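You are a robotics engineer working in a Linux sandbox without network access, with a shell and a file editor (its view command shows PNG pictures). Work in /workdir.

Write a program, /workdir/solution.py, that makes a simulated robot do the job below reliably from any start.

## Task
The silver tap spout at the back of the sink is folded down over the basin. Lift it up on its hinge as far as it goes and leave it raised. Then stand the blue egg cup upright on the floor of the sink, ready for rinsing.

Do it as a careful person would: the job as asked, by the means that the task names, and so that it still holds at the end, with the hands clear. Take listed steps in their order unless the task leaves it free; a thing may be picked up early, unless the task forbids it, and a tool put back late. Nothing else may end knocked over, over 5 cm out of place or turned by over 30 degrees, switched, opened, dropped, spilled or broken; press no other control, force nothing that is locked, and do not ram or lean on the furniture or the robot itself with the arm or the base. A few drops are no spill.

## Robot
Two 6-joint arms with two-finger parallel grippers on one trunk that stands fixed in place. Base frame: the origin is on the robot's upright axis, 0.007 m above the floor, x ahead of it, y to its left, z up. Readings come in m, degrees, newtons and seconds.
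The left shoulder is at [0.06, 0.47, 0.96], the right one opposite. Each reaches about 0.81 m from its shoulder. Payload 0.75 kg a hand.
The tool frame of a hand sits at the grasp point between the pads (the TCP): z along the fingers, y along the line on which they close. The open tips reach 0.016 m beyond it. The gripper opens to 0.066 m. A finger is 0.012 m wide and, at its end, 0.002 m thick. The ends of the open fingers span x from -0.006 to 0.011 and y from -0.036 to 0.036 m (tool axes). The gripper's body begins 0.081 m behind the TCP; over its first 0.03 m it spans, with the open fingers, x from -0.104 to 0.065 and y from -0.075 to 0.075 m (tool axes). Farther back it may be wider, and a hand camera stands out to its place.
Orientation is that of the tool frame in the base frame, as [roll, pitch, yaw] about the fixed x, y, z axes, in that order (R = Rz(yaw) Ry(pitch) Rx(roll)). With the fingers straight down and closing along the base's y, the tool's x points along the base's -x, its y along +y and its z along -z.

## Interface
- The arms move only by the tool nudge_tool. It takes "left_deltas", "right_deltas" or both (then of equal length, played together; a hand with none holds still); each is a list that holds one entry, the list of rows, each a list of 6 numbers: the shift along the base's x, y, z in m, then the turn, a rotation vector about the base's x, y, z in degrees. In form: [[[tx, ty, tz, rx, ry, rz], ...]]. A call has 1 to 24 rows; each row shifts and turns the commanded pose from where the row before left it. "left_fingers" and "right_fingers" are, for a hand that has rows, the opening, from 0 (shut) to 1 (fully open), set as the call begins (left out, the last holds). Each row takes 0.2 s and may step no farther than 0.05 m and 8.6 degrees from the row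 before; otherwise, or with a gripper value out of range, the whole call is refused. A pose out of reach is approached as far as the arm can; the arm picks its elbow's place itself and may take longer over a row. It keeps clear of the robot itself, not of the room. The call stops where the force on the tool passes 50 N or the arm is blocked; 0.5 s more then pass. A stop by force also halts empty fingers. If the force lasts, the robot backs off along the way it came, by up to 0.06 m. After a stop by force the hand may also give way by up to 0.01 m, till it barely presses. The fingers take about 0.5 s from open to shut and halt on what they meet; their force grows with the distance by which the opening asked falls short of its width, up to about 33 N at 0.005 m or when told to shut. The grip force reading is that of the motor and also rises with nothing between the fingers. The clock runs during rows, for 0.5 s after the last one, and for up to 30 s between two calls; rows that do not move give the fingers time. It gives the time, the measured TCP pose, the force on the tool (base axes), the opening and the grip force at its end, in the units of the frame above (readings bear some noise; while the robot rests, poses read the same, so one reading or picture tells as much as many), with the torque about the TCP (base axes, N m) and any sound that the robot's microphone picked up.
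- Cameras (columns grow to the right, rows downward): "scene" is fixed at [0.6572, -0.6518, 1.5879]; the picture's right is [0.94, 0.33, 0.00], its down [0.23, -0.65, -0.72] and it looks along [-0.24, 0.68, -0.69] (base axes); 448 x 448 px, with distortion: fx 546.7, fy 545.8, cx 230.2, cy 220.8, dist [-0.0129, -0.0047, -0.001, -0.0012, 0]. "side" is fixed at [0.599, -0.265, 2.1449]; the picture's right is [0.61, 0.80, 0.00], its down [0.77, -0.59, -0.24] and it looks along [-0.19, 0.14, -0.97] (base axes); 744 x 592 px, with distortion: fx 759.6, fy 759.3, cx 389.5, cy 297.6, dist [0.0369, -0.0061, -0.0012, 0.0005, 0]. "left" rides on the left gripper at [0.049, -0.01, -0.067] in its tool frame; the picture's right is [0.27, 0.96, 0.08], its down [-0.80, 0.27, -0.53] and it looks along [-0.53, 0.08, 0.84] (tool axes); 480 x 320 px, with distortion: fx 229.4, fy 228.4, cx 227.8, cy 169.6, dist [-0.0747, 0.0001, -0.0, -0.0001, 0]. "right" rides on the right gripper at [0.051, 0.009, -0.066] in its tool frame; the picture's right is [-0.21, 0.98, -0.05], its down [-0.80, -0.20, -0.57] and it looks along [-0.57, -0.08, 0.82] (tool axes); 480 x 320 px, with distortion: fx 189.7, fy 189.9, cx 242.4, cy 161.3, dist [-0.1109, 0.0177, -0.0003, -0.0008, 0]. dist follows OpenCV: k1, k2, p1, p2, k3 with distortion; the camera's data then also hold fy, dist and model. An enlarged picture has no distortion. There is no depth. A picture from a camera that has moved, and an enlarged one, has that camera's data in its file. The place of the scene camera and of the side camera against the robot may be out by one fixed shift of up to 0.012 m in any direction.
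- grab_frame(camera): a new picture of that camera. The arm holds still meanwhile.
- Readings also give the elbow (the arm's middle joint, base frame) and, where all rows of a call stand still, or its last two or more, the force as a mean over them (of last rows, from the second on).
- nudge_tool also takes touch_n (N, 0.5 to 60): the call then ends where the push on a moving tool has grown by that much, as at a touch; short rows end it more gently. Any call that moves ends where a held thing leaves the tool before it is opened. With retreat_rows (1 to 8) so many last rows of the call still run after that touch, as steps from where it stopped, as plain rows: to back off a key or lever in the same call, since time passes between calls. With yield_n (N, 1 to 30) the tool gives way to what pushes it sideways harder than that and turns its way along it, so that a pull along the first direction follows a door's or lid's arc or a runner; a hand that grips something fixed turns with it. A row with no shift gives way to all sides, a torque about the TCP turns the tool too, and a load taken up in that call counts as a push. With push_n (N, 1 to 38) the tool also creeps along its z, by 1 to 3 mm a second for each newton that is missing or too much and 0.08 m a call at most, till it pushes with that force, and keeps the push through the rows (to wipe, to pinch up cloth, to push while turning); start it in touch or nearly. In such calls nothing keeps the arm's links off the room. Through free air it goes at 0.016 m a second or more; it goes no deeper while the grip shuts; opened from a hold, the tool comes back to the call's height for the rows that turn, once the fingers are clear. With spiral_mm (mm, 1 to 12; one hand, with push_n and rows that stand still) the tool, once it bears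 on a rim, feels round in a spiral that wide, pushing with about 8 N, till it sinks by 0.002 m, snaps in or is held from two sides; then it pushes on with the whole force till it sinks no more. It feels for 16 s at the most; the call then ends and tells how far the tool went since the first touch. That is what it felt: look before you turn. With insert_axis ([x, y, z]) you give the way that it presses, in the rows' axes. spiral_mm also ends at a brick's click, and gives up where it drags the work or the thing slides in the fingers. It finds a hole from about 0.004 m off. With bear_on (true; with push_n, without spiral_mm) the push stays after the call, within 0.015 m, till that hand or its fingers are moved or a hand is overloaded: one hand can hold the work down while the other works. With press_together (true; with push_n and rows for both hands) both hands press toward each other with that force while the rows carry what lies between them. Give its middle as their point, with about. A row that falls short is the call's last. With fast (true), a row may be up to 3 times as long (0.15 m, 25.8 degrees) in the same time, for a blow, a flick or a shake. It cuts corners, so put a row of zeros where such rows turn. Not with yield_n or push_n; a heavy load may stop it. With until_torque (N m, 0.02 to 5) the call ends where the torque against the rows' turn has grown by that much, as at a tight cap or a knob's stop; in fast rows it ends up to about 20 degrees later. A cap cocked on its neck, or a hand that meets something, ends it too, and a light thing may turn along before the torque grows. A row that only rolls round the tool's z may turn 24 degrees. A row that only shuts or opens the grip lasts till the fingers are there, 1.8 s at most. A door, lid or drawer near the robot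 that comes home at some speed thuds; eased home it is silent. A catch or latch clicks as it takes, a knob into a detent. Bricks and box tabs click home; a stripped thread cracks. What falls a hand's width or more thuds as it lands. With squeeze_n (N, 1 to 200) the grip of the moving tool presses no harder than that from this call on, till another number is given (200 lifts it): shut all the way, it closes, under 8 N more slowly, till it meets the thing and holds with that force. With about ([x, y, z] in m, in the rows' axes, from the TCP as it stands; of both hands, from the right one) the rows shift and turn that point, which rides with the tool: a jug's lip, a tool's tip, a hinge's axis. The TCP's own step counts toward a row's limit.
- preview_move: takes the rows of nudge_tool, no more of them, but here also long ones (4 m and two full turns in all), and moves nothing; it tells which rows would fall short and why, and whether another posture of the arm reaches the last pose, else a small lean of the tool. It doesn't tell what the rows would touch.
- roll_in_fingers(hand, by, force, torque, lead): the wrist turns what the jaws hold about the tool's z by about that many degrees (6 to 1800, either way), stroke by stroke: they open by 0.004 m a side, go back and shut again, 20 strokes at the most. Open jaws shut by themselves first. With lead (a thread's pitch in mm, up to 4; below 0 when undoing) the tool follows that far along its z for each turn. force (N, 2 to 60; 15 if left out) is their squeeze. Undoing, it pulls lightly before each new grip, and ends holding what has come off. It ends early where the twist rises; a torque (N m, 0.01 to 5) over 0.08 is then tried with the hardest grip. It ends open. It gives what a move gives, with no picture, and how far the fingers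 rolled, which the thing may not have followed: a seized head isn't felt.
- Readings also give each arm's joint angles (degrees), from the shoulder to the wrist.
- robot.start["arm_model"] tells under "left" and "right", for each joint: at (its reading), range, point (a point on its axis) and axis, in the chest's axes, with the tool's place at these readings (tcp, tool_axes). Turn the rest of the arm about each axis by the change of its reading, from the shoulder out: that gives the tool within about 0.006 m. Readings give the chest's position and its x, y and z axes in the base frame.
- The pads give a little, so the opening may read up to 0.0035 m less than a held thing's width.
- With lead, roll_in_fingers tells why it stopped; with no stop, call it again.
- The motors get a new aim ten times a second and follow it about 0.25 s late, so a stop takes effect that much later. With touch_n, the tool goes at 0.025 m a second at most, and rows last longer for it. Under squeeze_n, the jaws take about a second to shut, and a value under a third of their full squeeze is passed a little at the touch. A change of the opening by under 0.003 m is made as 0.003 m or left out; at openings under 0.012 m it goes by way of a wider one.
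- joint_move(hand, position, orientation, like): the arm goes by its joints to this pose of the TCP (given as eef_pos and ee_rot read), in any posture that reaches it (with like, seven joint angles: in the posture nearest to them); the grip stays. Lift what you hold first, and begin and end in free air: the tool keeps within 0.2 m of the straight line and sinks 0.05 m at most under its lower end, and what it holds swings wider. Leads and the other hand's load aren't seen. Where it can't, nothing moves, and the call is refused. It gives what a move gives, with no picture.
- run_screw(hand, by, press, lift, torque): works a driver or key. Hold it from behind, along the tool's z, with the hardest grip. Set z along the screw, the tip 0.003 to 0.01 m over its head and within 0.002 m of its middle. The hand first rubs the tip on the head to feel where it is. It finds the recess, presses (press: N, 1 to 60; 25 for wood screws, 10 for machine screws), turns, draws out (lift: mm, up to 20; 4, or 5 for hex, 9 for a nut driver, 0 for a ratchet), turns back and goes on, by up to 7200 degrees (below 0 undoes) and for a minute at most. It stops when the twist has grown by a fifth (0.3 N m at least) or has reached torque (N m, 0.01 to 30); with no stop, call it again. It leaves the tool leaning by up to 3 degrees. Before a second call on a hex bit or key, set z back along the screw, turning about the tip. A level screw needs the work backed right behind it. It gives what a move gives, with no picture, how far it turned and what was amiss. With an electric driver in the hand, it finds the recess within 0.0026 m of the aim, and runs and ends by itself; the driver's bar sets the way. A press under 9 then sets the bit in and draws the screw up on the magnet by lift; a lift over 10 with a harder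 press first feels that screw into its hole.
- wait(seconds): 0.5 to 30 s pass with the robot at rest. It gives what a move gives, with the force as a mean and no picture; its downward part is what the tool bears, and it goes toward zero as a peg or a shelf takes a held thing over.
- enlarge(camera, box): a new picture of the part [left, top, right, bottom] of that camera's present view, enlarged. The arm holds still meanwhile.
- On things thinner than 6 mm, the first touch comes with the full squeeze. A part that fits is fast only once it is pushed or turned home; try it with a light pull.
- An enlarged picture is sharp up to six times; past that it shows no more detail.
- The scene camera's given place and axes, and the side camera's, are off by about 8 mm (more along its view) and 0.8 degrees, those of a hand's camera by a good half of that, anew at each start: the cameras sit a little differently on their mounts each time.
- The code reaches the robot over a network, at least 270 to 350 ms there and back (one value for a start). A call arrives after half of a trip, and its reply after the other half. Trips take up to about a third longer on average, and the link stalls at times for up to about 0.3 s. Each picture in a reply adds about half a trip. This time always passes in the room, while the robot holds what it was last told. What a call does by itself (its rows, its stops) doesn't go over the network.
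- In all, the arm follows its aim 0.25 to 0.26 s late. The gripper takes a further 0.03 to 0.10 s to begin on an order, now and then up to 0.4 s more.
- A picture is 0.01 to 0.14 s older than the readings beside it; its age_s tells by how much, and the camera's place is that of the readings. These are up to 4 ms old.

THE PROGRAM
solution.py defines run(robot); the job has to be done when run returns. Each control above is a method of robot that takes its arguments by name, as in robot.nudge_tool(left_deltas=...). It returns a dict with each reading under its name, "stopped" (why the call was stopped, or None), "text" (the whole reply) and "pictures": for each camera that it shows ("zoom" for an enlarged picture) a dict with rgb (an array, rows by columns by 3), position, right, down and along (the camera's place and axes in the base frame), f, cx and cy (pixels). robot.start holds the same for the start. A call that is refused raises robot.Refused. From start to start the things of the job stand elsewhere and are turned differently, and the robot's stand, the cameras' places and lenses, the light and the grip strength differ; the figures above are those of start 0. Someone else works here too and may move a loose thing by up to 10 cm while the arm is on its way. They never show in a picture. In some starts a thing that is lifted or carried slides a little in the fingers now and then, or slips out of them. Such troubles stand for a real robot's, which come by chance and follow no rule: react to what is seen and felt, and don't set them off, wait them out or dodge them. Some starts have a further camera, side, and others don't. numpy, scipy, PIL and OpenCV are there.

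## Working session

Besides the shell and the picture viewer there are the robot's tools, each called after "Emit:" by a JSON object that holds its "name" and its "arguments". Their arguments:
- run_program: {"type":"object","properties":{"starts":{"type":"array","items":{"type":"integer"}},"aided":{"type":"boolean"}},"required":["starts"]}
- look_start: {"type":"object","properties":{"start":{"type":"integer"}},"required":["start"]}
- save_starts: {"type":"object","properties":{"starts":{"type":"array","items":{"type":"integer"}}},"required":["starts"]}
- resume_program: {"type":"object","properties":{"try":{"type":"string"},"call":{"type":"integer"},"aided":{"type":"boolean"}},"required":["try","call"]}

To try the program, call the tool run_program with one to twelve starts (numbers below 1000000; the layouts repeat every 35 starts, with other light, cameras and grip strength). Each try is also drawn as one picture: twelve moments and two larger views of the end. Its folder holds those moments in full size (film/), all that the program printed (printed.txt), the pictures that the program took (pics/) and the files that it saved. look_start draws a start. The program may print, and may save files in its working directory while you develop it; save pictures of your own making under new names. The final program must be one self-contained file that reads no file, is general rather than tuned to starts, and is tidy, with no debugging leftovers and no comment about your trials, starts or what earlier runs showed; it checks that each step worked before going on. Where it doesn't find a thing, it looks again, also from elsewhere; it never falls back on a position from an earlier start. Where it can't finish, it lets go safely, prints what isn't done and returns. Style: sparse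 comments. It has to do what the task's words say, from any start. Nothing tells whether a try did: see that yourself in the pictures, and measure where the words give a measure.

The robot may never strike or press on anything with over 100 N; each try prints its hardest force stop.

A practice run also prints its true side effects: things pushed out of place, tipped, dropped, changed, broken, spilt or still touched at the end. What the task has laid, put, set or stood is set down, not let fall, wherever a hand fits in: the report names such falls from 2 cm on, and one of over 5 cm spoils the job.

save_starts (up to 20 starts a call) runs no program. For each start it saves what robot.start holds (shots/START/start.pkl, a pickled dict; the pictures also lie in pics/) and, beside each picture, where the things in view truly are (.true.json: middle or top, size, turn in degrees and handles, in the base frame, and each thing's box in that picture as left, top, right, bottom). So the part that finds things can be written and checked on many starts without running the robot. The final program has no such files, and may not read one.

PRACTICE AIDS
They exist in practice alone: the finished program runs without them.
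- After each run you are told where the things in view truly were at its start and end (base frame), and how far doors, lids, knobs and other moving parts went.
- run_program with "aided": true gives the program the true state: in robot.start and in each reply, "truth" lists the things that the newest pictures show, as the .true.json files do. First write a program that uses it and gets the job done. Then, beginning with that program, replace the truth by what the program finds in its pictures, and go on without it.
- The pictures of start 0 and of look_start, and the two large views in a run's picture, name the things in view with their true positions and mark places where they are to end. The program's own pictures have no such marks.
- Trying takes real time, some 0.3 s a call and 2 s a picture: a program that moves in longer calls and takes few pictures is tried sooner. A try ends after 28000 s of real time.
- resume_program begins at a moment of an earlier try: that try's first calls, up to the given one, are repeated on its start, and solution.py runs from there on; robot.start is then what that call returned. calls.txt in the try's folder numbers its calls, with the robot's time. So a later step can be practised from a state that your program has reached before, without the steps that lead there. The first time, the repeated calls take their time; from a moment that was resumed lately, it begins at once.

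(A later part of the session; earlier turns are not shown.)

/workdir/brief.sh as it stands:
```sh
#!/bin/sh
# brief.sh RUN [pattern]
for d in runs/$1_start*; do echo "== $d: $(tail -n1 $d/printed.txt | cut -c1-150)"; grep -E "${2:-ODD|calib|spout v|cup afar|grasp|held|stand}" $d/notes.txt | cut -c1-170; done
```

Emit:
{"name": "run_program", "arguments": {"starts": [10,1,2,4,5,6,7,8,9,11,14,26]}}

```text
start 10: the program ran to its end; ended at 154 s after 84 calls; force stops 0; side effects: none; picture: runs/009_start10/film.png
truly, at the start (base frame, m): tap spout middle [0.66, -0.134, 0.888], turned to 52.0 degrees (shut 0.0, open 52.0); egg cup middle [0.373, 0.122, 0.894], turned 58.0 degrees; sink top [0.536, -0.105, 0.748], turned -89.0 degrees; right igniter button middle [0.44, 0.285, 0.861], slid to -0.0 (shut 0.0, open 0.003); right hob knob middle [0.421, 0.32, 0.861], turned to 0.0 degrees (shut 0.0, open 150.0); hand shower middle [0.695, 0.032, 0.915], turned -89.0 degrees
truly, at the end (base frame, m): tap spout middle [0.695, -0.133, 0.962], turned to 0.0 degrees (shut 0.0, open 52.0); egg cup middle [0.555, -0.043, 0.778], turned 11.0 degrees; sink top [0.536, -0.105, 0.748], turned -89.0 degrees; left hob knob middle [0.416, 0.495, 0.861], turned to 0.0 degrees (shut 0.0, open 150.0); left igniter button middle [0.433, 0.531, 0.861], slid to -0.0 (shut 0.0, open 0.003); right hob knob middle [0.421, 0.32, 0.861], turned to 0.0 degrees (shut 0.0, open 150.0); right igniter button middle [0.44, 0.285, 0.861], slid to -0.0 (shut 0.0, open 0.003); wire clip middle [0.518, 0.473, 0.857], turned -89.0 degrees
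truly, parts that move: tap spout turns from 0 (shut) to 52 (open) degrees: 52 at the start, -0 to 52 on the way, 0 at the end; right igniter button slides from 0 (shut) to 3 (open) mm: -0 at the start, -0 to -0 on the way, -0 at the end; right hob knob turns from 0 (shut) to 150 (open) degrees: 0 at the start, 0 to 0 on the way, 0 at the end; left hob knob turns from 0 (shut) to 150 (open) degrees: 0 at the start, 0 to 0 on the way, 0 at the end; left igniter button slides from 0 (shut) to 3 (open) mm: -0 at the start, -0 to -0 on the way, -0 at the end; cutlery drawer slides from 0 (shut) to 310 (open) mm: 0 at the start, 0 to 0 on the way, 0 at the end; shower valve knob turns from 0 (shut) to 90 (open) degrees: 0 at the start, 0 to 0 on the way, 0 at the end; tap knob turns from 0 (shut) to 90 (open) degrees: -0 at the start, -0 to -0 on the way, -0 at the end
Done: the spout is raised and the egg cup stands in the sink.

start 1: the program ran to its end; ended at 138 s after 85 calls; force stops 1, the hardest at 50 N; side effects: none; picture: runs/009_start1/film.png
truly, at the start (base frame, m): tap spout middle [0.695, -0.198, 0.898], turned to 52.0 degrees (shut 0.0, open 52.0); egg cup middle [0.367, 0.015, 0.904], turned 91.0 degrees; sink top [0.57, -0.171, 0.758], turned -88.0 degrees; right igniter button middle [0.469, 0.218, 0.871], slid to -0.0 (shut 0.0, open 0.003); right hob knob middle [0.45, 0.253, 0.871], turned to 0.0 degrees (shut 0.0, open 150.0); sink plug middle [0.581, -0.176, 0.767], turned -113.0 degrees
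truly, at the end (base frame, m): tap spout middle [0.73, -0.197, 0.972], turned to 0.0 degrees (shut 0.0, open 52.0); egg cup middle [0.591, -0.107, 0.788], turned 90.0 degrees; sink top [0.57, -0.171, 0.758], turned -88.0 degrees; left hob knob middle [0.443, 0.428, 0.871], turned to 0.0 degrees (shut 0.0, open 150.0); left igniter button middle [0.46, 0.464, 0.871], slid to -0.0 (shut 0.0, open 0.003); right hob knob middle [0.45, 0.253, 0.871], turned to 0.0 degrees (shut 0.0, open 150.0)
truly, parts that move: tap spout turns from 0 (shut) to 52 (open) degrees: 52 at the start, -0 to 52 on the way, 0 at the end; right igniter button slides from 0 (shut) to 3 (open) mm: -0 at the start, -0 to -0 on the way, -0 at the end; right hob knob turns from 0 (shut) to 150 (open) degrees: 0 at the start, 0 to 0 on the way, 0 at the end; left hob knob turns from 0 (shut) to 150 (open) degrees: 0 at the start, 0 to 0 on the way, 0 at the end; left igniter button slides from 0 (shut) to 3 (open) mm: -0 at the start, -0 to -0 on the way, -0 at the end; cutlery drawer slides from 0 (shut) to 310 (open) mm: 0 at the start, 0 to 0 on the way, 0 at the end; tap knob turns from 0 (shut) to 90 (open) degrees: -0 at the start, -0 to -0 on the way, -0 at the end; shower valve knob turns from 0 (shut) to 90 (open) degrees: 0 at the start, 0 to 0 on the way, 0 at the end
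Done: the spout is raised and the egg cup stands in the sink.

start 2: the program ran to its end; ended at 131 s after 78 calls; force stops 0; side effects: none; picture: runs/009_start2/film.png
truly, at the start (base frame, m): tap spout middle [0.62, -0.28, 0.903], turned to 52.0 degrees (shut 0.0, open 52.0); egg cup middle [0.326, -0.014, 0.909], turned 70.0 degrees; sink top [0.497, -0.249, 0.763], turned -90.0 degrees; left igniter button middle [0.408, 0.389, 0.876], slid to -0.0 (shut 0.0, open 0.003); left hob knob middle [0.39, 0.354, 0.876], turned to 0.0 degrees (shut 0.0, open 150.0); wire clip middle [0.491, 0.329, 0.873], turned -90.0 degrees; pan support middle [0.541, 0.267, 0.901], turned -90.0 degrees; draining board middle [0.532, 0.646, 0.884], turned -89.0 degrees; right hob knob middle [0.391, 0.179, 0.876], turned to 0.0 degrees (shut 0.0, open 150.0); right igniter button middle [0.409, 0.143, 0.876], slid to -0.0 (shut 0.0, open 0.003)
truly, at the end (base frame, m): tap spout middle [0.656, -0.28, 0.977], turned to 0.0 degrees (shut 0.0, open 52.0); egg cup middle [0.502, -0.19, 0.793], turned 83.0 degrees; sink top [0.497, -0.249, 0.763], turned -90.0 degrees; left hob knob middle [0.39, 0.354, 0.876], turned to 0.0 degrees (shut 0.0, open 150.0); left igniter button middle [0.408, 0.389, 0.876], slid to -0.0 (shut 0.0, open 0.003); wire clip middle [0.491, 0.329, 0.873], turned -90.0 degrees; right hob knob middle [0.391, 0.179, 0.876], turned to 0.0 degrees (shut 0.0, open 150.0)
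truly, parts that move: tap spout turns from 0 (shut) to 52 (open) degrees: 52 at the start, -0 to 52 on the way, 0 at the end; left igniter button slides from 0 (shut) to 3 (open) mm: -0 at the start, -0 to -0 on the way, -0 at the end; left hob knob turns from 0 (shut) to 150 (open) degrees: 0 at the start, 0 to 0 on the way, 0 at the end; right hob knob turns from 0 (shut) to 150 (open) degrees: 0 at the start, 0 to 0 on the way, 0 at the end; right igniter button slides from 0 (shut) to 3 (open) mm: -0 at the start, -0 to -0 on the way, -0 at the end; cutlery drawer slides from 0 (shut) to 310 (open) mm: 0 at the start, 0 to 0 on the way, 0 at the end; shower valve knob turns from 0 (shut) to 90 (open) degrees: 0 at the start, 0 to 0 on the way, 0 at the end; tap knob turns from 0 (shut) to 90 (open) degrees: -0 at the start, -0 to -0 on the way, -0 at the end
Done: the spout is raised and the egg cup stands in the sink.

start 4: the program ran to its end; ended at 139 s after 82 calls; force stops 0; side effects: none; picture: runs/009_start4/film.png
truly, at the start (base frame, m): tap spout middle [0.697, -0.226, 0.888], turned to 52.0 degrees (shut 0.0, open 52.0); egg cup middle [0.419, 0.045, 0.896], turned -42.0 degrees; sink top [0.574, -0.19, 0.748], turned -92.0 degrees; right igniter button middle [0.502, 0.206, 0.86], slid to -0.0 (shut 0.0, open 0.003); right hob knob middle [0.485, 0.242, 0.861], turned to 0.0 degrees (shut 0.0, open 150.0)
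truly, at the end (base frame, m): tap spout middle [0.732, -0.227, 0.962], turned to 0.0 degrees (shut 0.0, open 52.0); egg cup middle [0.582, -0.134, 0.78], turned -35.0 degrees; sink top [0.574, -0.19, 0.748], turned -92.0 degrees; left hob knob middle [0.491, 0.417, 0.861], turned to 0.0 degrees (shut 0.0, open 150.0); left igniter button middle [0.51, 0.451, 0.86], slid to -0.0 (shut 0.0, open 0.003)
truly, parts that move: tap spout turns from 0 (shut) to 52 (open) degrees: 52 at the start, -0 to 52 on the way, 0 at the end; right igniter button slides from 0 (shut) to 3 (open) mm: -0 at the start, -0 to -0 on the way, -0 at the end; right hob knob turns from 0 (shut) to 150 (open) degrees: 0 at the start, 0 to 0 on the way, 0 at the end; left hob knob turns from 0 (shut) to 150 (open) degrees: 0 at the start, 0 to 0 on the way, 0 at the end; left igniter button slides from 0 (shut) to 3 (open) mm: -0 at the start, -0 to -0 on the way, -0 at the end; cutlery drawer slides from 0 (shut) to 310 (open) mm: 0 at the start, 0 to 0 on the way, 0 at the end; tap knob turns from 0 (shut) to 90 (open) degrees: -0 at the start, -0 to -0 on the way, -0 at the end; shower valve knob turns from 0 (shut) to 90 (open) degrees: 0 at the start, 0 to 0 on the way, 0 at the end
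Done: the spout is raised and the egg cup stands in the sink.

start 5: the program ran to its end; ended at 137 s after 79 calls; force stops 0; side effects: none; picture: runs/009_start5/film.png
truly, at the start (base frame, m): tap spout middle [0.665, -0.108, 0.892], turned to 52.0 degrees (shut 0.0, open 52.0); egg cup middle [0.373, 0.142, 0.9], turned -130.0 degrees; sink top [0.54, -0.085, 0.752], turned -86.0 degrees; right igniter button middle [0.427, 0.301, 0.865], slid to -0.0 (shut 0.0, open 0.003); right hob knob middle [0.406, 0.335, 0.865], turned to 0.0 degrees (shut 0.0, open 150.0); hand shower middle [0.693, 0.059, 0.92], turned -86.0 degrees
truly, at the end (base frame, m): tap spout middle [0.7, -0.106, 0.966], turned to 0.0 degrees (shut 0.0, open 52.0); egg cup middle [0.517, -0.008, 0.784], turned -116.0 degrees; sink top [0.54, -0.085, 0.752], turned -86.0 degrees; left hob knob middle [0.394, 0.509, 0.865], turned to 0.0 degrees (shut 0.0, open 150.0); left igniter button middle [0.409, 0.546, 0.865], slid to -0.0 (shut 0.0, open 0.003); right hob knob middle [0.406, 0.335, 0.865], turned to 0.0 degrees (shut 0.0, open 150.0); right igniter button middle [0.427, 0.301, 0.865], slid to -0.0 (shut 0.0, open 0.003); wire clip middle [0.496, 0.491, 0.862], turned -86.0 degrees; pan support middle [0.55, 0.433, 0.89], turned -86.0 degrees
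truly, parts that move: tap spout turns from 0 (shut) to 52 (open) degrees: 52 at the start, -0 to 52 on the way, 0 at the end; right igniter button slides from 0 (shut) to 3 (open) mm: -0 at the start, -0 to -0 on the way, -0 at the end; right hob knob turns from 0 (shut) to 150 (open) degrees: 0 at the start, 0 to 0 on the way, 0 at the end; left hob knob turns from 0 (shut) to 150 (open) degrees: 0 at the start, 0 to 0 on the way, 0 at the end; left igniter button slides from 0 (shut) to 3 (open) mm: -0 at the start, -0 to -0 on the way, -0 at the end; cutlery drawer slides from 0 (shut) to 310 (open) mm: 0 at the start, 0 to 0 on the way, 0 at the end; shower valve knob turns from 0 (shut) to 90 (open) degrees: 0 at the start, 0 to 0 on the way, 0 at the end; tap knob turns from 0 (shut) to 90 (open) degrees: -0 at the start, -0 to -0 on the way, -0 at the end
Done: the spout is raised and the egg cup stands in the sink.

start 6: the program ran to its end; ended at 142 s after 83 calls; force stops 0; side effects: none; picture: runs/009_start6/film.png
truly, at the start (base frame, m): tap spout middle [0.688, -0.22, 0.884], turned to 52.0 degrees (shut 0.0, open 52.0); egg cup middle [0.424, 0.093, 0.892], turned 119.0 degrees; sink top [0.569, -0.175, 0.744], turned -96.0 degrees; right igniter button middle [0.528, 0.226, 0.857], slid to -0.0 (shut 0.0, open 0.003); right hob knob middle [0.514, 0.263, 0.857], turned to 0.0 degrees (shut 0.0, open 150.0)
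truly, at the end (base frame, m): tap spout middle [0.723, -0.224, 0.958], turned to 0.0 degrees (shut 0.0, open 52.0); egg cup middle [0.636, -0.142, 0.776], turned 83.0 degrees; sink top [0.569, -0.175, 0.744], turned -96.0 degrees; left hob knob middle [0.534, 0.437, 0.857], turned to 0.0 degrees (shut 0.0, open 150.0)
truly, parts that move: tap spout turns from 0 (shut) to 52 (open) degrees: 52 at the start, -0 to 52 on the way, 0 at the end; right igniter button slides from 0 (shut) to 3 (open) mm: -0 at the start, -0 to -0 on the way, -0 at the end; right hob knob turns from 0 (shut) to 150 (open) degrees: 0 at the start, 0 to 0 on the way, 0 at the end; left hob knob turns from 0 (shut) to 150 (open) degrees: 0 at the start, 0 to 0 on the way, 0 at the end; cutlery drawer slides from 0 (shut) to 310 (open) mm: 0 at the start, 0 to 0 on the way, 0 at the end; tap knob turns from 0 (shut) to 90 (open) degrees: -0 at the start, -0 to -0 on the way, -0 at the end; shower valve knob turns from 0 (shut) to 90 (open) degrees: 0 at the start, 0 to 0 on the way, 0 at the end; left igniter button slides from 0 (shut) to 3 (open) mm: -0 at the start, -0 to -0 on the way, -0 at the end
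Done: the spout is raised and the egg cup stands in the sink.

start 7: the program ran to its end; ended at 170 s after 103 calls; force stops 0; side effects: none; picture: runs/009_start7/film.png
truly, at the start (base frame, m): tap spout middle [0.653, -0.201, 0.898], turned to 52.0 degrees (shut 0.0, open 52.0); egg cup middle [0.366, 0.061, 0.903], turned -78.0 degrees; sink top [0.53, -0.167, 0.758], turned -91.0 degrees; right igniter button middle [0.453, 0.228, 0.871], slid to -0.0 (shut 0.0, open 0.003); right hob knob middle [0.436, 0.264, 0.871], turned to 0.0 degrees (shut 0.0, open 150.0); sink plug middle [0.541, -0.172, 0.766], turned -116.0 degrees; plug chain middle [0.612, -0.221, 0.782]; tap knob middle [0.743, -0.274, 0.901], turned to -0.0 degrees (shut 0.0, open 90.0); hand shower middle [0.696, -0.037, 0.925], turned -91.0 degrees; cutlery drawer middle [0.476, -0.178, 0.677], slid to 0.0 (shut 0.0, open 0.31)
truly, at the end (base frame, m): tap spout middle [0.688, -0.202, 0.972], turned to 0.0 degrees (shut 0.0, open 52.0); egg cup middle [0.514, -0.109, 0.787], turned -69.0 degrees; sink top [0.53, -0.167, 0.758], turned -91.0 degrees; left hob knob middle [0.439, 0.439, 0.871], turned to 0.0 degrees (shut 0.0, open 150.0); left igniter button middle [0.458, 0.474, 0.871], slid to -0.0 (shut 0.0, open 0.003); right hob knob middle [0.436, 0.264, 0.871], turned to 0.0 degrees (shut 0.0, open 150.0); wire clip middle [0.54, 0.411, 0.867], turned -91.0 degrees; right igniter button middle [0.453, 0.228, 0.871], slid to -0.0 (shut 0.0, open 0.003)
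truly, parts that move: tap spout turns from 0 (shut) to 52 (open) degrees: 52 at the start, -0 to 52 on the way, 0 at the end; right igniter button slides from 0 (shut) to 3 (open) mm: -0 at the start, -0 to -0 on the way, -0 at the end; right hob knob turns from 0 (shut) to 150 (open) degrees: 0 at the start, 0 to 0 on the way, 0 at the end; tap knob turns from 0 (shut) to 90 (open) degrees: -0 at the start, -0 to -0 on the way, -0 at the end; cutlery drawer slides from 0 (shut) to 310 (open) mm: 0 at the start, 0 to 0 on the way, 0 at the end; left hob knob turns from 0 (shut) to 150 (open) degrees: 0 at the start, 0 to 0 on the way, 0 at the end; left igniter button slides from 0 (shut) to 3 (open) mm: -0 at the start, -0 to -0 on the way, -0 at the end; shower valve knob turns from 0 (shut) to 90 (open) degrees: 0 at the start, 0 to 0 on the way, 0 at the end
Done: the spout is raised and the egg cup stands in the sink.

start 8: the program ran to its end; ended at 134 s after 80 calls; force stops 0; side effects: none; picture: runs/009_start8/film.png
truly, at the start (base frame, m): tap spout middle [0.727, -0.206, 0.887], turned to 52.0 degrees (shut 0.0, open 52.0); egg cup middle [0.424, 0.067, 0.892], turned -25.0 degrees; sink top [0.604, -0.173, 0.747], turned -90.0 degrees; right igniter button middle [0.522, 0.22, 0.859], slid to -0.0 (shut 0.0, open 0.003); right hob knob middle [0.504, 0.256, 0.86], turned to 0.0 degrees (shut 0.0, open 150.0); sink plug middle [0.615, -0.179, 0.755], turned -115.0 degrees
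truly, at the end (base frame, m): tap spout middle [0.763, -0.206, 0.961], turned to 0.0 degrees (shut 0.0, open 52.0); egg cup middle [0.607, -0.113, 0.776], turned -15.0 degrees; sink top [0.604, -0.173, 0.747], turned -90.0 degrees; left hob knob middle [0.505, 0.431, 0.86], turned to 0.0 degrees (shut 0.0, open 150.0); left igniter button middle [0.524, 0.466, 0.859], slid to -0.0 (shut 0.0, open 0.003)
truly, parts that move: tap spout turns from 0 (shut) to 52 (open) degrees: 52 at the start, -0 to 52 on the way, 0 at the end; right igniter button slides from 0 (shut) to 3 (open) mm: -0 at the start, -0 to -0 on the way, -0 at the end; right hob knob turns from 0 (shut) to 150 (open) degrees: 0 at the start, 0 to 0 on the way, 0 at the end; left hob knob turns from 0 (shut) to 150 (open) degrees: 0 at the start, 0 to 0 on the way, 0 at the end; left igniter button slides from 0 (shut) to 3 (open) mm: -0 at the start, -0 to -0 on the way, -0 at the end; cutlery drawer slides from 0 (shut) to 310 (open) mm: 0 at the start, 0 to 0 on the way, 0 at the end; tap knob turns from 0 (shut) to 90 (open) degrees: -0 at the start, -0 to -0 on the way, -0 at the end; shower valve knob turns from 0 (shut) to 90 (open) degrees: 0 at the start, 0 to 0 on the way, 0 at the end
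Done: the spout is raised and the egg cup stands in the sink.

start 9: the program ran to its end; ended at 147 s after 83 calls; force stops 0; side effects: none; picture: runs/009_start9/film.png
truly, at the start (base frame, m): tap spout middle [0.668, -0.118, 0.891], turned to 52.0 degrees (shut 0.0, open 52.0); egg cup middle [0.353, 0.11, 0.897], turned 0.0 degrees; sink top [0.543, -0.094, 0.751], turned -86.0 degrees; right igniter button middle [0.433, 0.293, 0.864], slid to -0.0 (shut 0.0, open 0.003); right hob knob middle [0.412, 0.327, 0.864], turned to 0.0 degrees (shut 0.0, open 150.0); hand shower middle [0.698, 0.049, 0.919], turned -86.0 degrees; sink plug middle [0.555, -0.098, 0.76], turned -111.0 degrees
truly, at the end (base frame, m): tap spout middle [0.703, -0.116, 0.965], turned to 0.0 degrees (shut 0.0, open 52.0); egg cup middle [0.563, -0.035, 0.781], turned 2.0 degrees; sink top [0.543, -0.094, 0.751], turned -86.0 degrees; left hob knob middle [0.401, 0.501, 0.864], turned to 0.0 degrees (shut 0.0, open 150.0); left igniter button middle [0.417, 0.538, 0.864], slid to -0.0 (shut 0.0, open 0.003); right hob knob middle [0.412, 0.327, 0.864], turned to 0.0 degrees (shut 0.0, open 150.0); right igniter button middle [0.433, 0.293, 0.864], slid to -0.0 (shut 0.0, open 0.003); wire clip middle [0.503, 0.483, 0.861], turned -86.0 degrees; pan support middle [0.557, 0.424, 0.889], turned -86.0 degrees
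truly, parts that move: tap spout turns from 0 (shut) to 52 (open) degrees: 52 at the start, -0 to 52 on the way, 0 at the end; right igniter button slides from 0 (shut) to 3 (open) mm: -0 at the start, -0 to -0 on the way, -0 at the end; right hob knob turns from 0 (shut) to 150 (open) degrees: 0 at the start, 0 to 0 on the way, 0 at the end; left hob knob turns from 0 (shut) to 150 (open) degrees: 0 at the start, 0 to 0 on the way, 0 at the end; left igniter button slides from 0 (shut) to 3 (open) mm: -0 at the start, -0 to -0 on the way, -0 at the end; cutlery drawer slides from 0 (shut) to 310 (open) mm: 0 at the start, 0 to 0 on the way, 0 at the end; tap knob turns from 0 (shut) to 90 (open) degrees: -0 at the start, -0 to -0 on the way, -0 at the end; shower valve knob turns from 0 (shut) to 90 (open) degrees: 0 at the start, 0 to 0 on the way, 0 at the end
Done: the spout is raised and the egg cup stands in the sink.

start 11: the program ran to its end; ended at 179 s after 100 calls; force stops 0; side effects: none; picture: runs/009_start11/film.png
truly, at the start (base frame, m): tap spout middle [0.679, -0.134, 0.893], turned to 52.0 degrees (shut 0.0, open 52.0); egg cup middle [0.401, 0.124, 0.898], turned 61.0 degrees; sink top [0.555, -0.104, 0.753], turned -89.0 degrees; right igniter button middle [0.462, 0.287, 0.866], slid to -0.0 (shut 0.0, open 0.003); right hob knob middle [0.443, 0.322, 0.866], turned to 0.0 degrees (shut 0.0, open 150.0); sink plug middle [0.566, -0.109, 0.762], turned -114.0 degrees; plug chain middle [0.633, -0.16, 0.777]; cutlery drawer middle [0.501, -0.117, 0.672], slid to 0.0 (shut 0.0, open 0.31)
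truly, at the end (base frame, m): tap spout middle [0.714, -0.133, 0.968], turned to 0.0 degrees (shut 0.0, open 52.0); egg cup middle [0.554, -0.047, 0.782], turned 60.0 degrees; sink top [0.555, -0.104, 0.753], turned -89.0 degrees; left hob knob middle [0.44, 0.497, 0.866], turned to 0.0 degrees (shut 0.0, open 150.0); left igniter button middle [0.457, 0.533, 0.866], slid to -0.0 (shut 0.0, open 0.003); right hob knob middle [0.443, 0.322, 0.866], turned to 0.0 degrees (shut 0.0, open 150.0); right igniter button middle [0.462, 0.287, 0.866], slid to -0.0 (shut 0.0, open 0.003); wire clip middle [0.541, 0.474, 0.863], turned -89.0 degrees
truly, parts that move: tap spout turns from 0 (shut) to 52 (open) degrees: 52 at the start, -0 to 52 on the way, 0 at the end; right igniter button slides from 0 (shut) to 3 (open) mm: -0 at the start, -0 to -0 on the way, -0 at the end; right hob knob turns from 0 (shut) to 150 (open) degrees: 0 at the start, 0 to 0 on the way, 0 at the end; cutlery drawer slides from 0 (shut) to 310 (open) mm: 0 at the start, 0 to 0 on the way, 0 at the end; left hob knob turns from 0 (shut) to 150 (open) degrees: 0 at the start, 0 to 0 on the way, 0 at the end; left igniter button slides from 0 (shut) to 3 (open) mm: -0 at the start, -0 to -0 on the way, -0 at the end; tap knob turns from 0 (shut) to 90 (open) degrees: -0 at the start, -0 to -0 on the way, -0 at the end; shower valve knob turns from 0 (shut) to 90 (open) degrees: 0 at the start, 0 to 0 on the way, 0 at the end
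Done: the spout is raised and the egg cup stands in the sink.

start 14: the program ran to its end; ended at 133 s after 79 calls; force stops 0; side effects: none; picture: runs/009_start14/film.png
truly, at the start (base frame, m): tap spout middle [0.598, -0.35, 0.885], turned to 52.0 degrees (shut 0.0, open 52.0); egg cup middle [0.354, -0.056, 0.891], turned 91.0 degrees; sink top [0.479, -0.307, 0.745], turned -95.0 degrees; left igniter button middle [0.454, 0.338, 0.858], slid to -0.0 (shut 0.0, open 0.003); left hob knob middle [0.432, 0.304, 0.858], turned to 0.0 degrees (shut 0.0, open 150.0); draining board middle [0.603, 0.581, 0.866], turned -95.0 degrees; wire clip middle [0.531, 0.27, 0.854], turned -95.0 degrees; pan support middle [0.574, 0.203, 0.883], turned -95.0 degrees; right hob knob middle [0.416, 0.13, 0.858], turned to 0.0 degrees (shut 0.0, open 150.0); right igniter button middle [0.43, 0.093, 0.858], slid to -0.0 (shut 0.0, open 0.003)
truly, at the end (base frame, m): tap spout middle [0.633, -0.353, 0.959], turned to 0.0 degrees (shut 0.0, open 52.0); egg cup middle [0.49, -0.248, 0.775], turned 122.0 degrees; sink top [0.479, -0.307, 0.745], turned -95.0 degrees; left hob knob middle [0.432, 0.304, 0.858], turned to 0.0 degrees (shut 0.0, open 150.0); left igniter button middle [0.454, 0.338, 0.858], slid to -0.0 (shut 0.0, open 0.003)
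truly, parts that move: tap spout turns from 0 (shut) to 52 (open) degrees: 52 at the start, -0 to 52 on the way, 0 at the end; left igniter button slides from 0 (shut) to 3 (open) mm: -0 at the start, -0 to -0 on the way, -0 at the end; left hob knob turns from 0 (shut) to 150 (open) degrees: 0 at the start, 0 to 0 on the way, 0 at the end; right hob knob turns from 0 (shut) to 150 (open) degrees: 0 at the start, 0 to 0 on the way, 0 at the end; right igniter button slides from 0 (shut) to 3 (open) mm: -0 at the start, -0 to -0 on the way, -0 at the end; cutlery drawer slides from 0 (shut) to 310 (open) mm: 0 at the start, 0 to 0 on the way, 0 at the end; tap knob turns from 0 (shut) to 90 (open) degrees: -0 at the start, -0 to -0 on the way, -0 at the end; shower valve knob turns from 0 (shut) to 90 (open) degrees: 0 at the start, 0 to 0 on the way, 0 at the end
Done: the spout is raised and the egg cup stands in the sink.

start 26: the program ran to its end; ended at 132 s after 78 calls; force stops 0; side effects: none; picture: runs/009_start26/film.png
truly, at the start (base frame, m): tap spout middle [0.593, -0.448, 0.896], turned to 52.0 degrees (shut 0.0, open 52.0); egg cup middle [0.307, -0.183, 0.901], turned -4.0 degrees; sink top [0.474, -0.403, 0.756], turned -97.0 degrees; left hob knob middle [0.44, 0.209, 0.869], turned to 0.0 degrees (shut 0.0, open 150.0); hand shower middle [0.652, -0.289, 0.923], turned -97.0 degrees; draining board middle [0.615, 0.483, 0.877], turned -96.0 degrees; tap knob middle [0.676, -0.529, 0.898], turned to -0.0 degrees (shut 0.0, open 90.0); plug chain middle [0.545, -0.469, 0.78]; sink plug middle [0.485, -0.409, 0.764], turned -122.0 degrees
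truly, at the end (base frame, m): tap spout middle [0.628, -0.452, 0.97], turned to 0.0 degrees (shut 0.0, open 52.0); egg cup middle [0.486, -0.347, 0.785], turned 24.0 degrees; sink top [0.474, -0.403, 0.756], turned -97.0 degrees; left hob knob middle [0.44, 0.209, 0.869], turned to 0.0 degrees (shut 0.0, open 150.0)
truly, parts that move: tap spout turns from 0 (shut) to 52 (open) degrees: 52 at the start, -0 to 52 on the way, 0 at the end; left hob knob turns from 0 (shut) to 150 (open) degrees: 0 at the start, 0 to 0 on the way, 0 at the end; tap knob turns from 0 (shut) to 90 (open) degrees: -0 at the start, -0 to -0 on the way, -0 at the end; right igniter button slides from 0 (shut) to 3 (open) mm: -0 at the start, -0 to -0 on the way, -0 at the end; right hob knob turns from 0 (shut) to 150 (open) degrees: 0 at the start, 0 to 0 on the way, 0 at the end; cutlery drawer slides from 0 (shut) to 310 (open) mm: 0 at the start, 0 to 0 on the way, 0 at the end; shower valve knob turns from 0 (shut) to 90 (open) degrees: 0 at the start, 0 to 0 on the way, 0 at the end; upper sink cupboard latch turns from 0 (shut) to 90 (open) degrees: -0 at the start, -0 to -0 on the way, -0 at the end
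Done: the spout is raised and the egg cup stands in the sink.
```

```bash
cd /workdir && ls runs/009_start1; ./brief.sh 009 'ODD|spout v|held' | cut -c1-130
```

```text
calls.txt
film
film.png
log.pkl
notes.txt
pics
printed.txt
solution.py
== runs/009_start1: Done: the spout is raised and the egg cup stands in the sink.
[16]   spout views [(-1, 0.38, 0.72), (53, 0.38, 0.01)] -1 0.16
[42] ODD {'stopped': 'stopped in row 2 (right hand): the force on the tool passed its limit at 50 N (the readings are from after t
[50]   spout views [(51, 0.48, 0.72), (59, 0.34, 0.01)] 51 0.13
[67] held 0.0437 (0.95, array([6.3, 0.1, 7.6]), 28, -0.01)
[69] held 0.0437 (0.96, array([6.3, 0. , 7.5]), 28, -0.01)
[71] held 0.0437 (0.95, array([6.2, 0. , 7.5]), 28, -0.01)
== runs/009_start10: Done: the spout is raised and the egg cup stands in the sink.
[16]   spout views [(-1, 0.35, 0.47), (2, 0.39, 0.32)] 1 0.3
[51]   spout views [(52, 0.51, 0.47), (52, 0.44, 0.32)] 52 0.68
[68] held 0.0443 (0.89, array([12.7, -0.4,  5.3]), 50, -0.01)
[70] held 0.0443 (0.96, array([12.9, -0.6,  5.1]), 49, -0.01)
[72] held 0.0443 (0.95, array([12.7, -0.7,  5.3]), 49, -0.01)
== runs/009_start11: Done: the spout is raised and the egg cup stands in the sink.
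[15]   spout views [(-4, 0.44, 0.69), (9, 0.38, 0.09)] -4 0.09
[38] ODD {'stopped': 'stopped in row 2 (right hand): the held thing left the tool; the commanded pose is now the measured one'}
[39] ODD {'stopped': 'stopped in row 1 (right hand): the held thing left the tool; the commanded pose is now the measured one'}
[46]   spout views [(51, 0.48, 0.69), (58, 0.37, 0.09)] 51 0.15
[69]   spout views [(51, 0.47, 0.69), (58, 0.37, 0.09)] 51 0.15
[86] held 0.0435 (0.83, array([ 8.9, -1.2,  6.8]), 45, -0.0)
[88] held 0.0435 (0.94, array([ 8.8, -1. ,  6.5]), 43, 0.01)
[90] held 0.0435 (0.94, array([ 8.6, -1.1,  7.1]), 44, 0.01)
== runs/009_start14: Done: the spout is raised and the egg cup stands in the sink.
[15]   spout views [(0, 0.46, 0.58), (-3, 0.42, 0.25)] -3 0.26
[46]   spout views [(53, 0.5, 0.58), (53, 0.34, 0.25)] 53 0.55
[63] held 0.047 (0.92, array([9. , 0.2, 9.4]), 25, -0.01)
[65] held 0.047 (0.96, array([8.9, 0.1, 9.9]), 26, -0.02)
[67] held 0.047 (0.95, array([ 8.8,  0.1, 10. ]), 25, -0.02)
== runs/009_start2: Done: the spout is raised and the egg cup stands in the sink.
[15]   spout views [(-2, 0.36, 0.68), (-3, 0.41, 0.34)] -2 0.32
[51]   spout views [(51, 0.55, 0.68), (51, 0.34, 0.34)] 51 0.35
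[61] held 0.0407 (0.95, array([ 9.1, -0.1,  8.4]), 30, -0.0)
[63] held 0.0398 (0.96, array([10. ,  0. ,  6.8]), 28, 0.0)
[65] held 0.0398 (0.96, array([ 9.8, -0.1,  7.1]), 29, -0.0)
== runs/009_start26: Done: the spout is raised and the egg cup stands in the sink.
[15]   spout views [(35, 0.38, 0.07), (-4, 0.47, 0.31)] -2 0.17
[48]   spout views [(50, 0.52, 0.07), (51, 0.34, 0.31)] 50 0.43
[62] held 0.0446 (0.94, array([7.9, 0.6, 6.3]), 25, -0.02)
[64] held 0.0446 (0.95, array([7. , 0.4, 8.8]), 26, -0.04)
[66] held 0.0446 (0.95, array([6.7, 0.5, 9.3]), 26, -0.04)
== runs/009_start4: Done: the spout is raised and the egg cup stands in the sink.
[15]   spout views [(0, 0.39, 0.44), (2, 0.37, 0.41)] 1 0.31
[47]   spout views [(51, 0.56, 0.44), (52, 0.44, 0.41)] 51 0.59
[66] held 0.0455 (0.91, array([12.6, -0.4, 10.6]), 36, -0.01)
[68] held 0.0449 (0.95, array([13.1, -0.6,  9.7]), 36, -0.01)
[70] held 0.0449 (0.96, array([12.9, -0.8, 10. ]), 36, -0.02)
== runs/009_start5: Done: the spout is raised and the egg cup stands in the sink.
[15]   spout views [(-2, 0.41, 0.79), (8, 0.42, 0.07)] -2 0.12
[50]   spout views [(52, 0.55, 0.79), (57, 0.38, 0.07)] 52 0.38
[64] held 0.0416 (0.92, array([15.1, -0.6,  4.7]), 44, -0.01)
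[66] held 0.0416 (0.96, array([14.8, -0.5,  5.3]), 45, -0.0)
[68] held 0.0416 (0.95, array([14.7, -0.6,  5.6]), 45, -0.0)
== runs/009_start6: Done: the spout is raised and the egg cup stands in the sink.
[16]   spout views [(-3, 0.46, 0.72), (13, 0.43, 0.05)] -3 0.16
[48]   spout views [(51, 0.5, 0.72), (58, 0.38, 0.05)] 52 0.34
[64] held 0.0439 (0.94, array([10.2, -0. ,  8. ]), 46, -0.01)
[67] held 0.0439 (0.96, array([10.5, -0.3,  7.7]), 45, -0.01)
[69] held 0.0439 (0.96, array([10.3, -0.4,  7.9]), 45, -0.01)
== runs/009_start7: Done: the spout is raised and the egg cup stands in the sink.
[15]   spout views [(-2, 0.38, 0.81), (21, 0.4, 0.03)] -2 0.14
[30] ODD {'stopped': 'stopped in row 2 (right hand): the arm was blocked (hand on something outside); the commanded pose is now th
[37]   spout views [(6, 0.43, 0.81), (21, 0.42, 0.03)] 6 0.14
[69]   spout views [(52, 0.55, 0.81), (58, 0.34, 0.03)] 52 0.36
[86] held 0.042 (0.92, array([14.5, -0.2,  7.3]), 43, -0.01)
[88] held 0.042 (0.95, array([14.6, -0.4,  6.9]), 43, -0.0)
[90] held 0.042 (0.94, array([14.4, -0.9,  7.9]), 43, -0.01)
== runs/009_start8: Done: the spout is raised and the egg cup stands in the sink.
[15]   spout views [(-2, 0.4, 0.79), (7, 0.31, 0.06)] -2 0.09
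[47]   spout views [(51, 0.57, 0.79), (59, 0.34, 0.06)] 51 0.24
[63] held 0.0448 (0.93, array([14.2, -0.3,  8.1]), 41, -0.01)
[65] held 0.0448 (0.94, array([14.3, -0.2,  7.5]), 40, -0.0)
[67] held 0.0448 (0.94, array([14.2, -0.3,  7.7]), 40, -0.0)
== runs/009_start9: Done: the spout is raised and the egg cup stands in the sink.
[15]   spout views [(-1, 0.42, 0.7), (6, 0.43, 0.17)] -1 0.13
[47]   spout views [(51, 0.49, 0.7), (51, 0.34, 0.17)] 51 0.34
[66] held 0.0425 (0.93, array([10.6, -0.3,  9.4]), 40, -0.0)
[68] held 0.0425 (0.94, array([11. , -0.1,  8. ]), 39, 0.0)
[70] held 0.0425 (0.94, array([10.7, -0.2,  8.5]), 39, 0.0)
```

```bash
cd /workdir && for s in 7 11; do echo == $s; grep -vE 'move|route|arc' runs/009_start$s/notes.txt | cut -c1-170; done; for d in runs/009_*; do echo $d $(grep ' arc ' $d/notes.txt | awk '{printf "%s:%s ", $3, $5}'); done
```

```text
== 7
[4] cup afar 0.92 [-0.1712  0.2272  0.1446] [ 0.01 -0.01  1.  ] 0.050267467176034 0.05730187916077309
[13] calib 342 4 [-4.5758 -4.598   3.7533] [-0.4 -0.4  0.5  1.6 -1.4  1.8 -0.2 -0.1  0. ]
[15]   spout views [(-2, 0.38, 0.81), (21, 0.4, 0.03)] -2 0.14
[15] spout seen -2.0 2
[15] spout margins [0.1 0.4 0.7 0.9 1.2 1.3 1.3 1.3 1.3 1.4 1.4 1.4 1.4 1.4 1.3]
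[19] pinched 0.0238 [1.7088 1.7308 1.2507]
[30] ODD {'stopped': 'stopped in row 2 (right hand): the arm was blocked (hand on something outside); the commanded pose is now the measured one'}
[37]   spout views [(6, 0.43, 0.81), (21, 0.42, 0.03)] 6 0.14
[37] spout seen 6.0 2
[37] spout margins [0.1 0.4 0.7 0.9 1.2 1.3 1.3 1.3 1.3 1.4 1.4 1.4 1.4 1.4 1.4]
[44] pinched 0.0228 [ 0.2521  1.9079 -0.4684]
[69]   spout views [(52, 0.55, 0.81), (58, 0.34, 0.03)] 52 0.36
[69] spout seen 52.0 2
[69] grasp 1.08 [ 0.32  0.56 -0.76]
[71] cup near (0.85, array([-0.1698,  0.2262,  0.1442]), array([0.02, 0.02, 1.  ]), array([ 1.4, -1. , -0.4]))
[74] cup near (0.88, array([-0.1699,  0.2257,  0.1454]), array([0.02, 0.03, 1.  ]), array([-0.1, -0.4,  1.2]))
[80] cup near (0.9, array([-0.1711,  0.2238,  0.1475]), array([0.03, 0.02, 1.  ]), array([-1.3, -1.9,  2.1]))
[86] held 0.042 (0.92, array([14.5, -0.2,  7.3]), 43, -0.01)
[86] stand 1.11 [-0.018   0.0653  0.0441] [ 0.23  0.64 -0.73]
[88] held 0.042 (0.95, array([14.6, -0.4,  6.9]), 43, -0.0)
[90] held 0.042 (0.94, array([14.4, -0.9,  7.9]), 43, -0.01)
[91]   lower 8.4 [3.6 1.3 4.9]
[92]   lower 4.8 [3.3 0.6 3.9]
[93]   lower 2.6 [ 1.  -0.2  5.4]
[94]   lower 2.3 [-1.2 -0.9  8.1]
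[95]   lower 1.3 [-0.7 -1.2  8.7]
[96]   lower 1.2 [-3.8 -2.8 11.1]
[101] cup near (0.87, array([-0.0178,  0.0604,  0.0284]), array([0.01, 0.03, 1.  ]), array([-0.6,  0.5, -1.6]))
== 11
[4] cup afar 0.92 [-0.1504  0.2346  0.147 ] [0. 0. 1.] 0.050811275543833585 0.05929705628341322
[13] calib 277 4 [-8.7933  4.0711  0.1439] [ 0.4 -0.  -0.2 -2.1 -0.5 -0.8  0.1 -0.  -0. ]
[15]   spout views [(-4, 0.44, 0.69), (9, 0.38, 0.09)] -4 0.09
[15] spout seen -4.0 2
[15] spout margins [-1.9 -1.6 -1.4 -1.1 -0.9 -0.6 -0.4 -0.2  0.   0.2  0.4  0.6  0.8  0.9  1. ]
[23] pinched 0.0246 [ 1.2919  1.2939 -0.2632]
[38] ODD {'stopped': 'stopped in row 2 (right hand): the held thing left the tool; the commanded pose is now the measured one'}
[39] ODD {'stopped': 'stopped in row 1 (right hand): the held thing left the tool; the commanded pose is now the measured one'}
[46]   spout views [(51, 0.48, 0.69), (58, 0.37, 0.09)] 51 0.15
[46] spout seen 51.0 2
[46] spout margins [-1.9 -1.6 -1.4 -1.1 -0.9 -0.6 -0.4 -0.2  0.   0.2  0.4  0.6  0.8  0.9  1. ]
[58] pinched 0.0262 [-1.9114  0.4524  0.7316]
[69]   spout views [(51, 0.47, 0.69), (58, 0.37, 0.09)] 51 0.15
[69] spout seen 51.0 2
[69] grasp 1.06 [ 0.34  0.62 -0.71]
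[72] cup near (0.83, array([-0.1498,  0.2328,  0.1445]), array([-0.,  0.,  1.]), array([ 0.6, -1.8, -2.5]))
[74] cup near (0.84, array([-0.1502,  0.2324,  0.1453]), array([0.01, 0.01, 1.  ]), array([-0.3, -0.4,  0.9]))
[80] cup near (0.86, array([-0.1511,  0.2308,  0.1467]), array([0.01, 0.01, 1.  ]), array([-1. , -1.5,  1.4]))
[86] held 0.0435 (0.83, array([ 8.9, -1.2,  6.8]), 45, -0.0)
[86] stand 1.02 [0.0015 0.065  0.0423] [ 0.33  0.55 -0.77]
[88] held 0.0435 (0.94, array([ 8.8, -1. ,  6.5]), 43, 0.01)
[90] held 0.0435 (0.94, array([ 8.6, -1.1,  7.1]), 44, 0.01)
[91]   lower 1.0 [-11.3  -8.4   7.2]
[92]   lower 0.6 [-5.5 -4.   6.1]
[93]   lower 0.5 [-7.7 -5.5  7.8]
[98] cup near (0.87, array([-0.0017,  0.0569,  0.0313]), array([-0.02, -0.02,  1.  ]), array([-0.2, -1.3, -0.1]))
runs/009_start1 -0.0:0 -0.1:7 0.4:12 1.9:13 4.4:14 6.3:13 9.8:12 13.5:13 18.0:14 21.8:13 26.4:13 30.4:13 35.2:19 38.6:22 42.0:27 43.5:27 44.9:30 46.0:30 46.8:32 48.0:32 48.1:-15
runs/009_start10 1.0:2 1.0:5 1.4:10 2.4:14 4.1:14 8.0:14 10.1:13 13.6:13 18.7:13 23.1:11 27.0:11 31.5:11 35.5:15 39.0:20 43.7:23 45.6:21 47.3:22 47.9:27 48.0:34
runs/009_start11 -0.0:3 -0.0:8 0.2:11 2.2:12 4.7:12 7.5:13 10.2:13 13.3:14 17.0:14 22.0:12 26.3:12 31.2:12 36.4:5 39.4:20 50.9:3 51.2:14 51.7:30
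runs/009_start14 0.6:8 3.8:15 7.5:16 10.4:14 14.5:14 18.2:14 22.2:13 26.4:12 30.0:13 34.4:13 38.0:12 43.2:15 44.6:17 45.5:18 46.2:18 47.1:22 47.2:27 47.3:33
runs/009_start2 0.1:7 1.0:7 1.3:15 3.0:16 5.9:18 8.4:18 10.8:18 13.6:18 17.4:17 22.0:17 26.9:18 32.5:18 39.0:24 39.8:25 41.3:25 42.8:27 43.4:27 44.9:28 45.6:28 46.7:30 47.6:30 48.9:31 50.0:32 50.0:37 50.1:44
runs/009_start26 0.8:10 4.0:16 6.9:15 10.4:13 13.8:12 18.0:11 22.2:9 26.8:8 30.4:8 34.7:10 39.3:11 40.4:12 41.9:13 42.6:14 44.0:16 45.4:16 46.4:17 47.5:17 48.7:19 48.8:27 48.7:35
runs/009_start4 1.0:2 1.0:6 1.2:12 2.8:15 4.7:14 7.2:14 11.7:14 16.7:12 20.7:11 24.7:13 29.6:13 34.8:15 38.9:20 42.4:24 43.7:25 44.9:26 45.5:28 47.1:30 47.2:42
runs/009_start5 -0.0:0 -0.1:5 0.2:11 1.7:13 4.4:14 6.5:14 9.3:14 12.5:13 15.8:13 19.7:12 24.7:12 29.2:8 32.9:12 36.3:17 41.4:16 42.5:20 43.6:20 45.0:21 46.4:21 46.7:26 46.7:34
runs/009_start6 0.5:7 2.6:13 5.9:13 9.7:12 13.8:12 17.9:12 22.3:12 27.5:12 32.4:15 37.8:19 41.1:23 42.7:25 43.5:26 44.9:25 46.1:28 47.0:31 47.1:38
runs/009_start7 0.0:3 0.1:9 0.2:12 0.4:15 1.5:17 2.0:21 2.5:23 3.3:25 4.1:26 5.3:28 6.6:1 6.0:4 6.2:8 6.8:11 7.4:14 8.3:16 9.8:18 11.1:19 17.5:16 22.8:16 28.8:17 34.5:20 38.9:27 42.9:29 44.1:32 45.3:32 46.4:33 47.5:35
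runs/009_start8 0.0:6 1.4:15 4.1:14 6.4:14 9.5:14 12.6:13 18.2:13 22.6:11 26.9:10 31.6:11 35.5:14 39.3:16 40.5:17 41.5:17 43.1:19 44.1:19 45.3:22 45.3:32
runs/009_start9 -0.0:0 -0.1:4 -0.0:7 1.2:12 3.5:13 6.1:13 9.7:12 14.6:12 19.1:12 23.9:11 28.4:12 33.1:12 36.3:17 41.2:18 42.7:19 44.5:19 45.1:20 45.6:29
```

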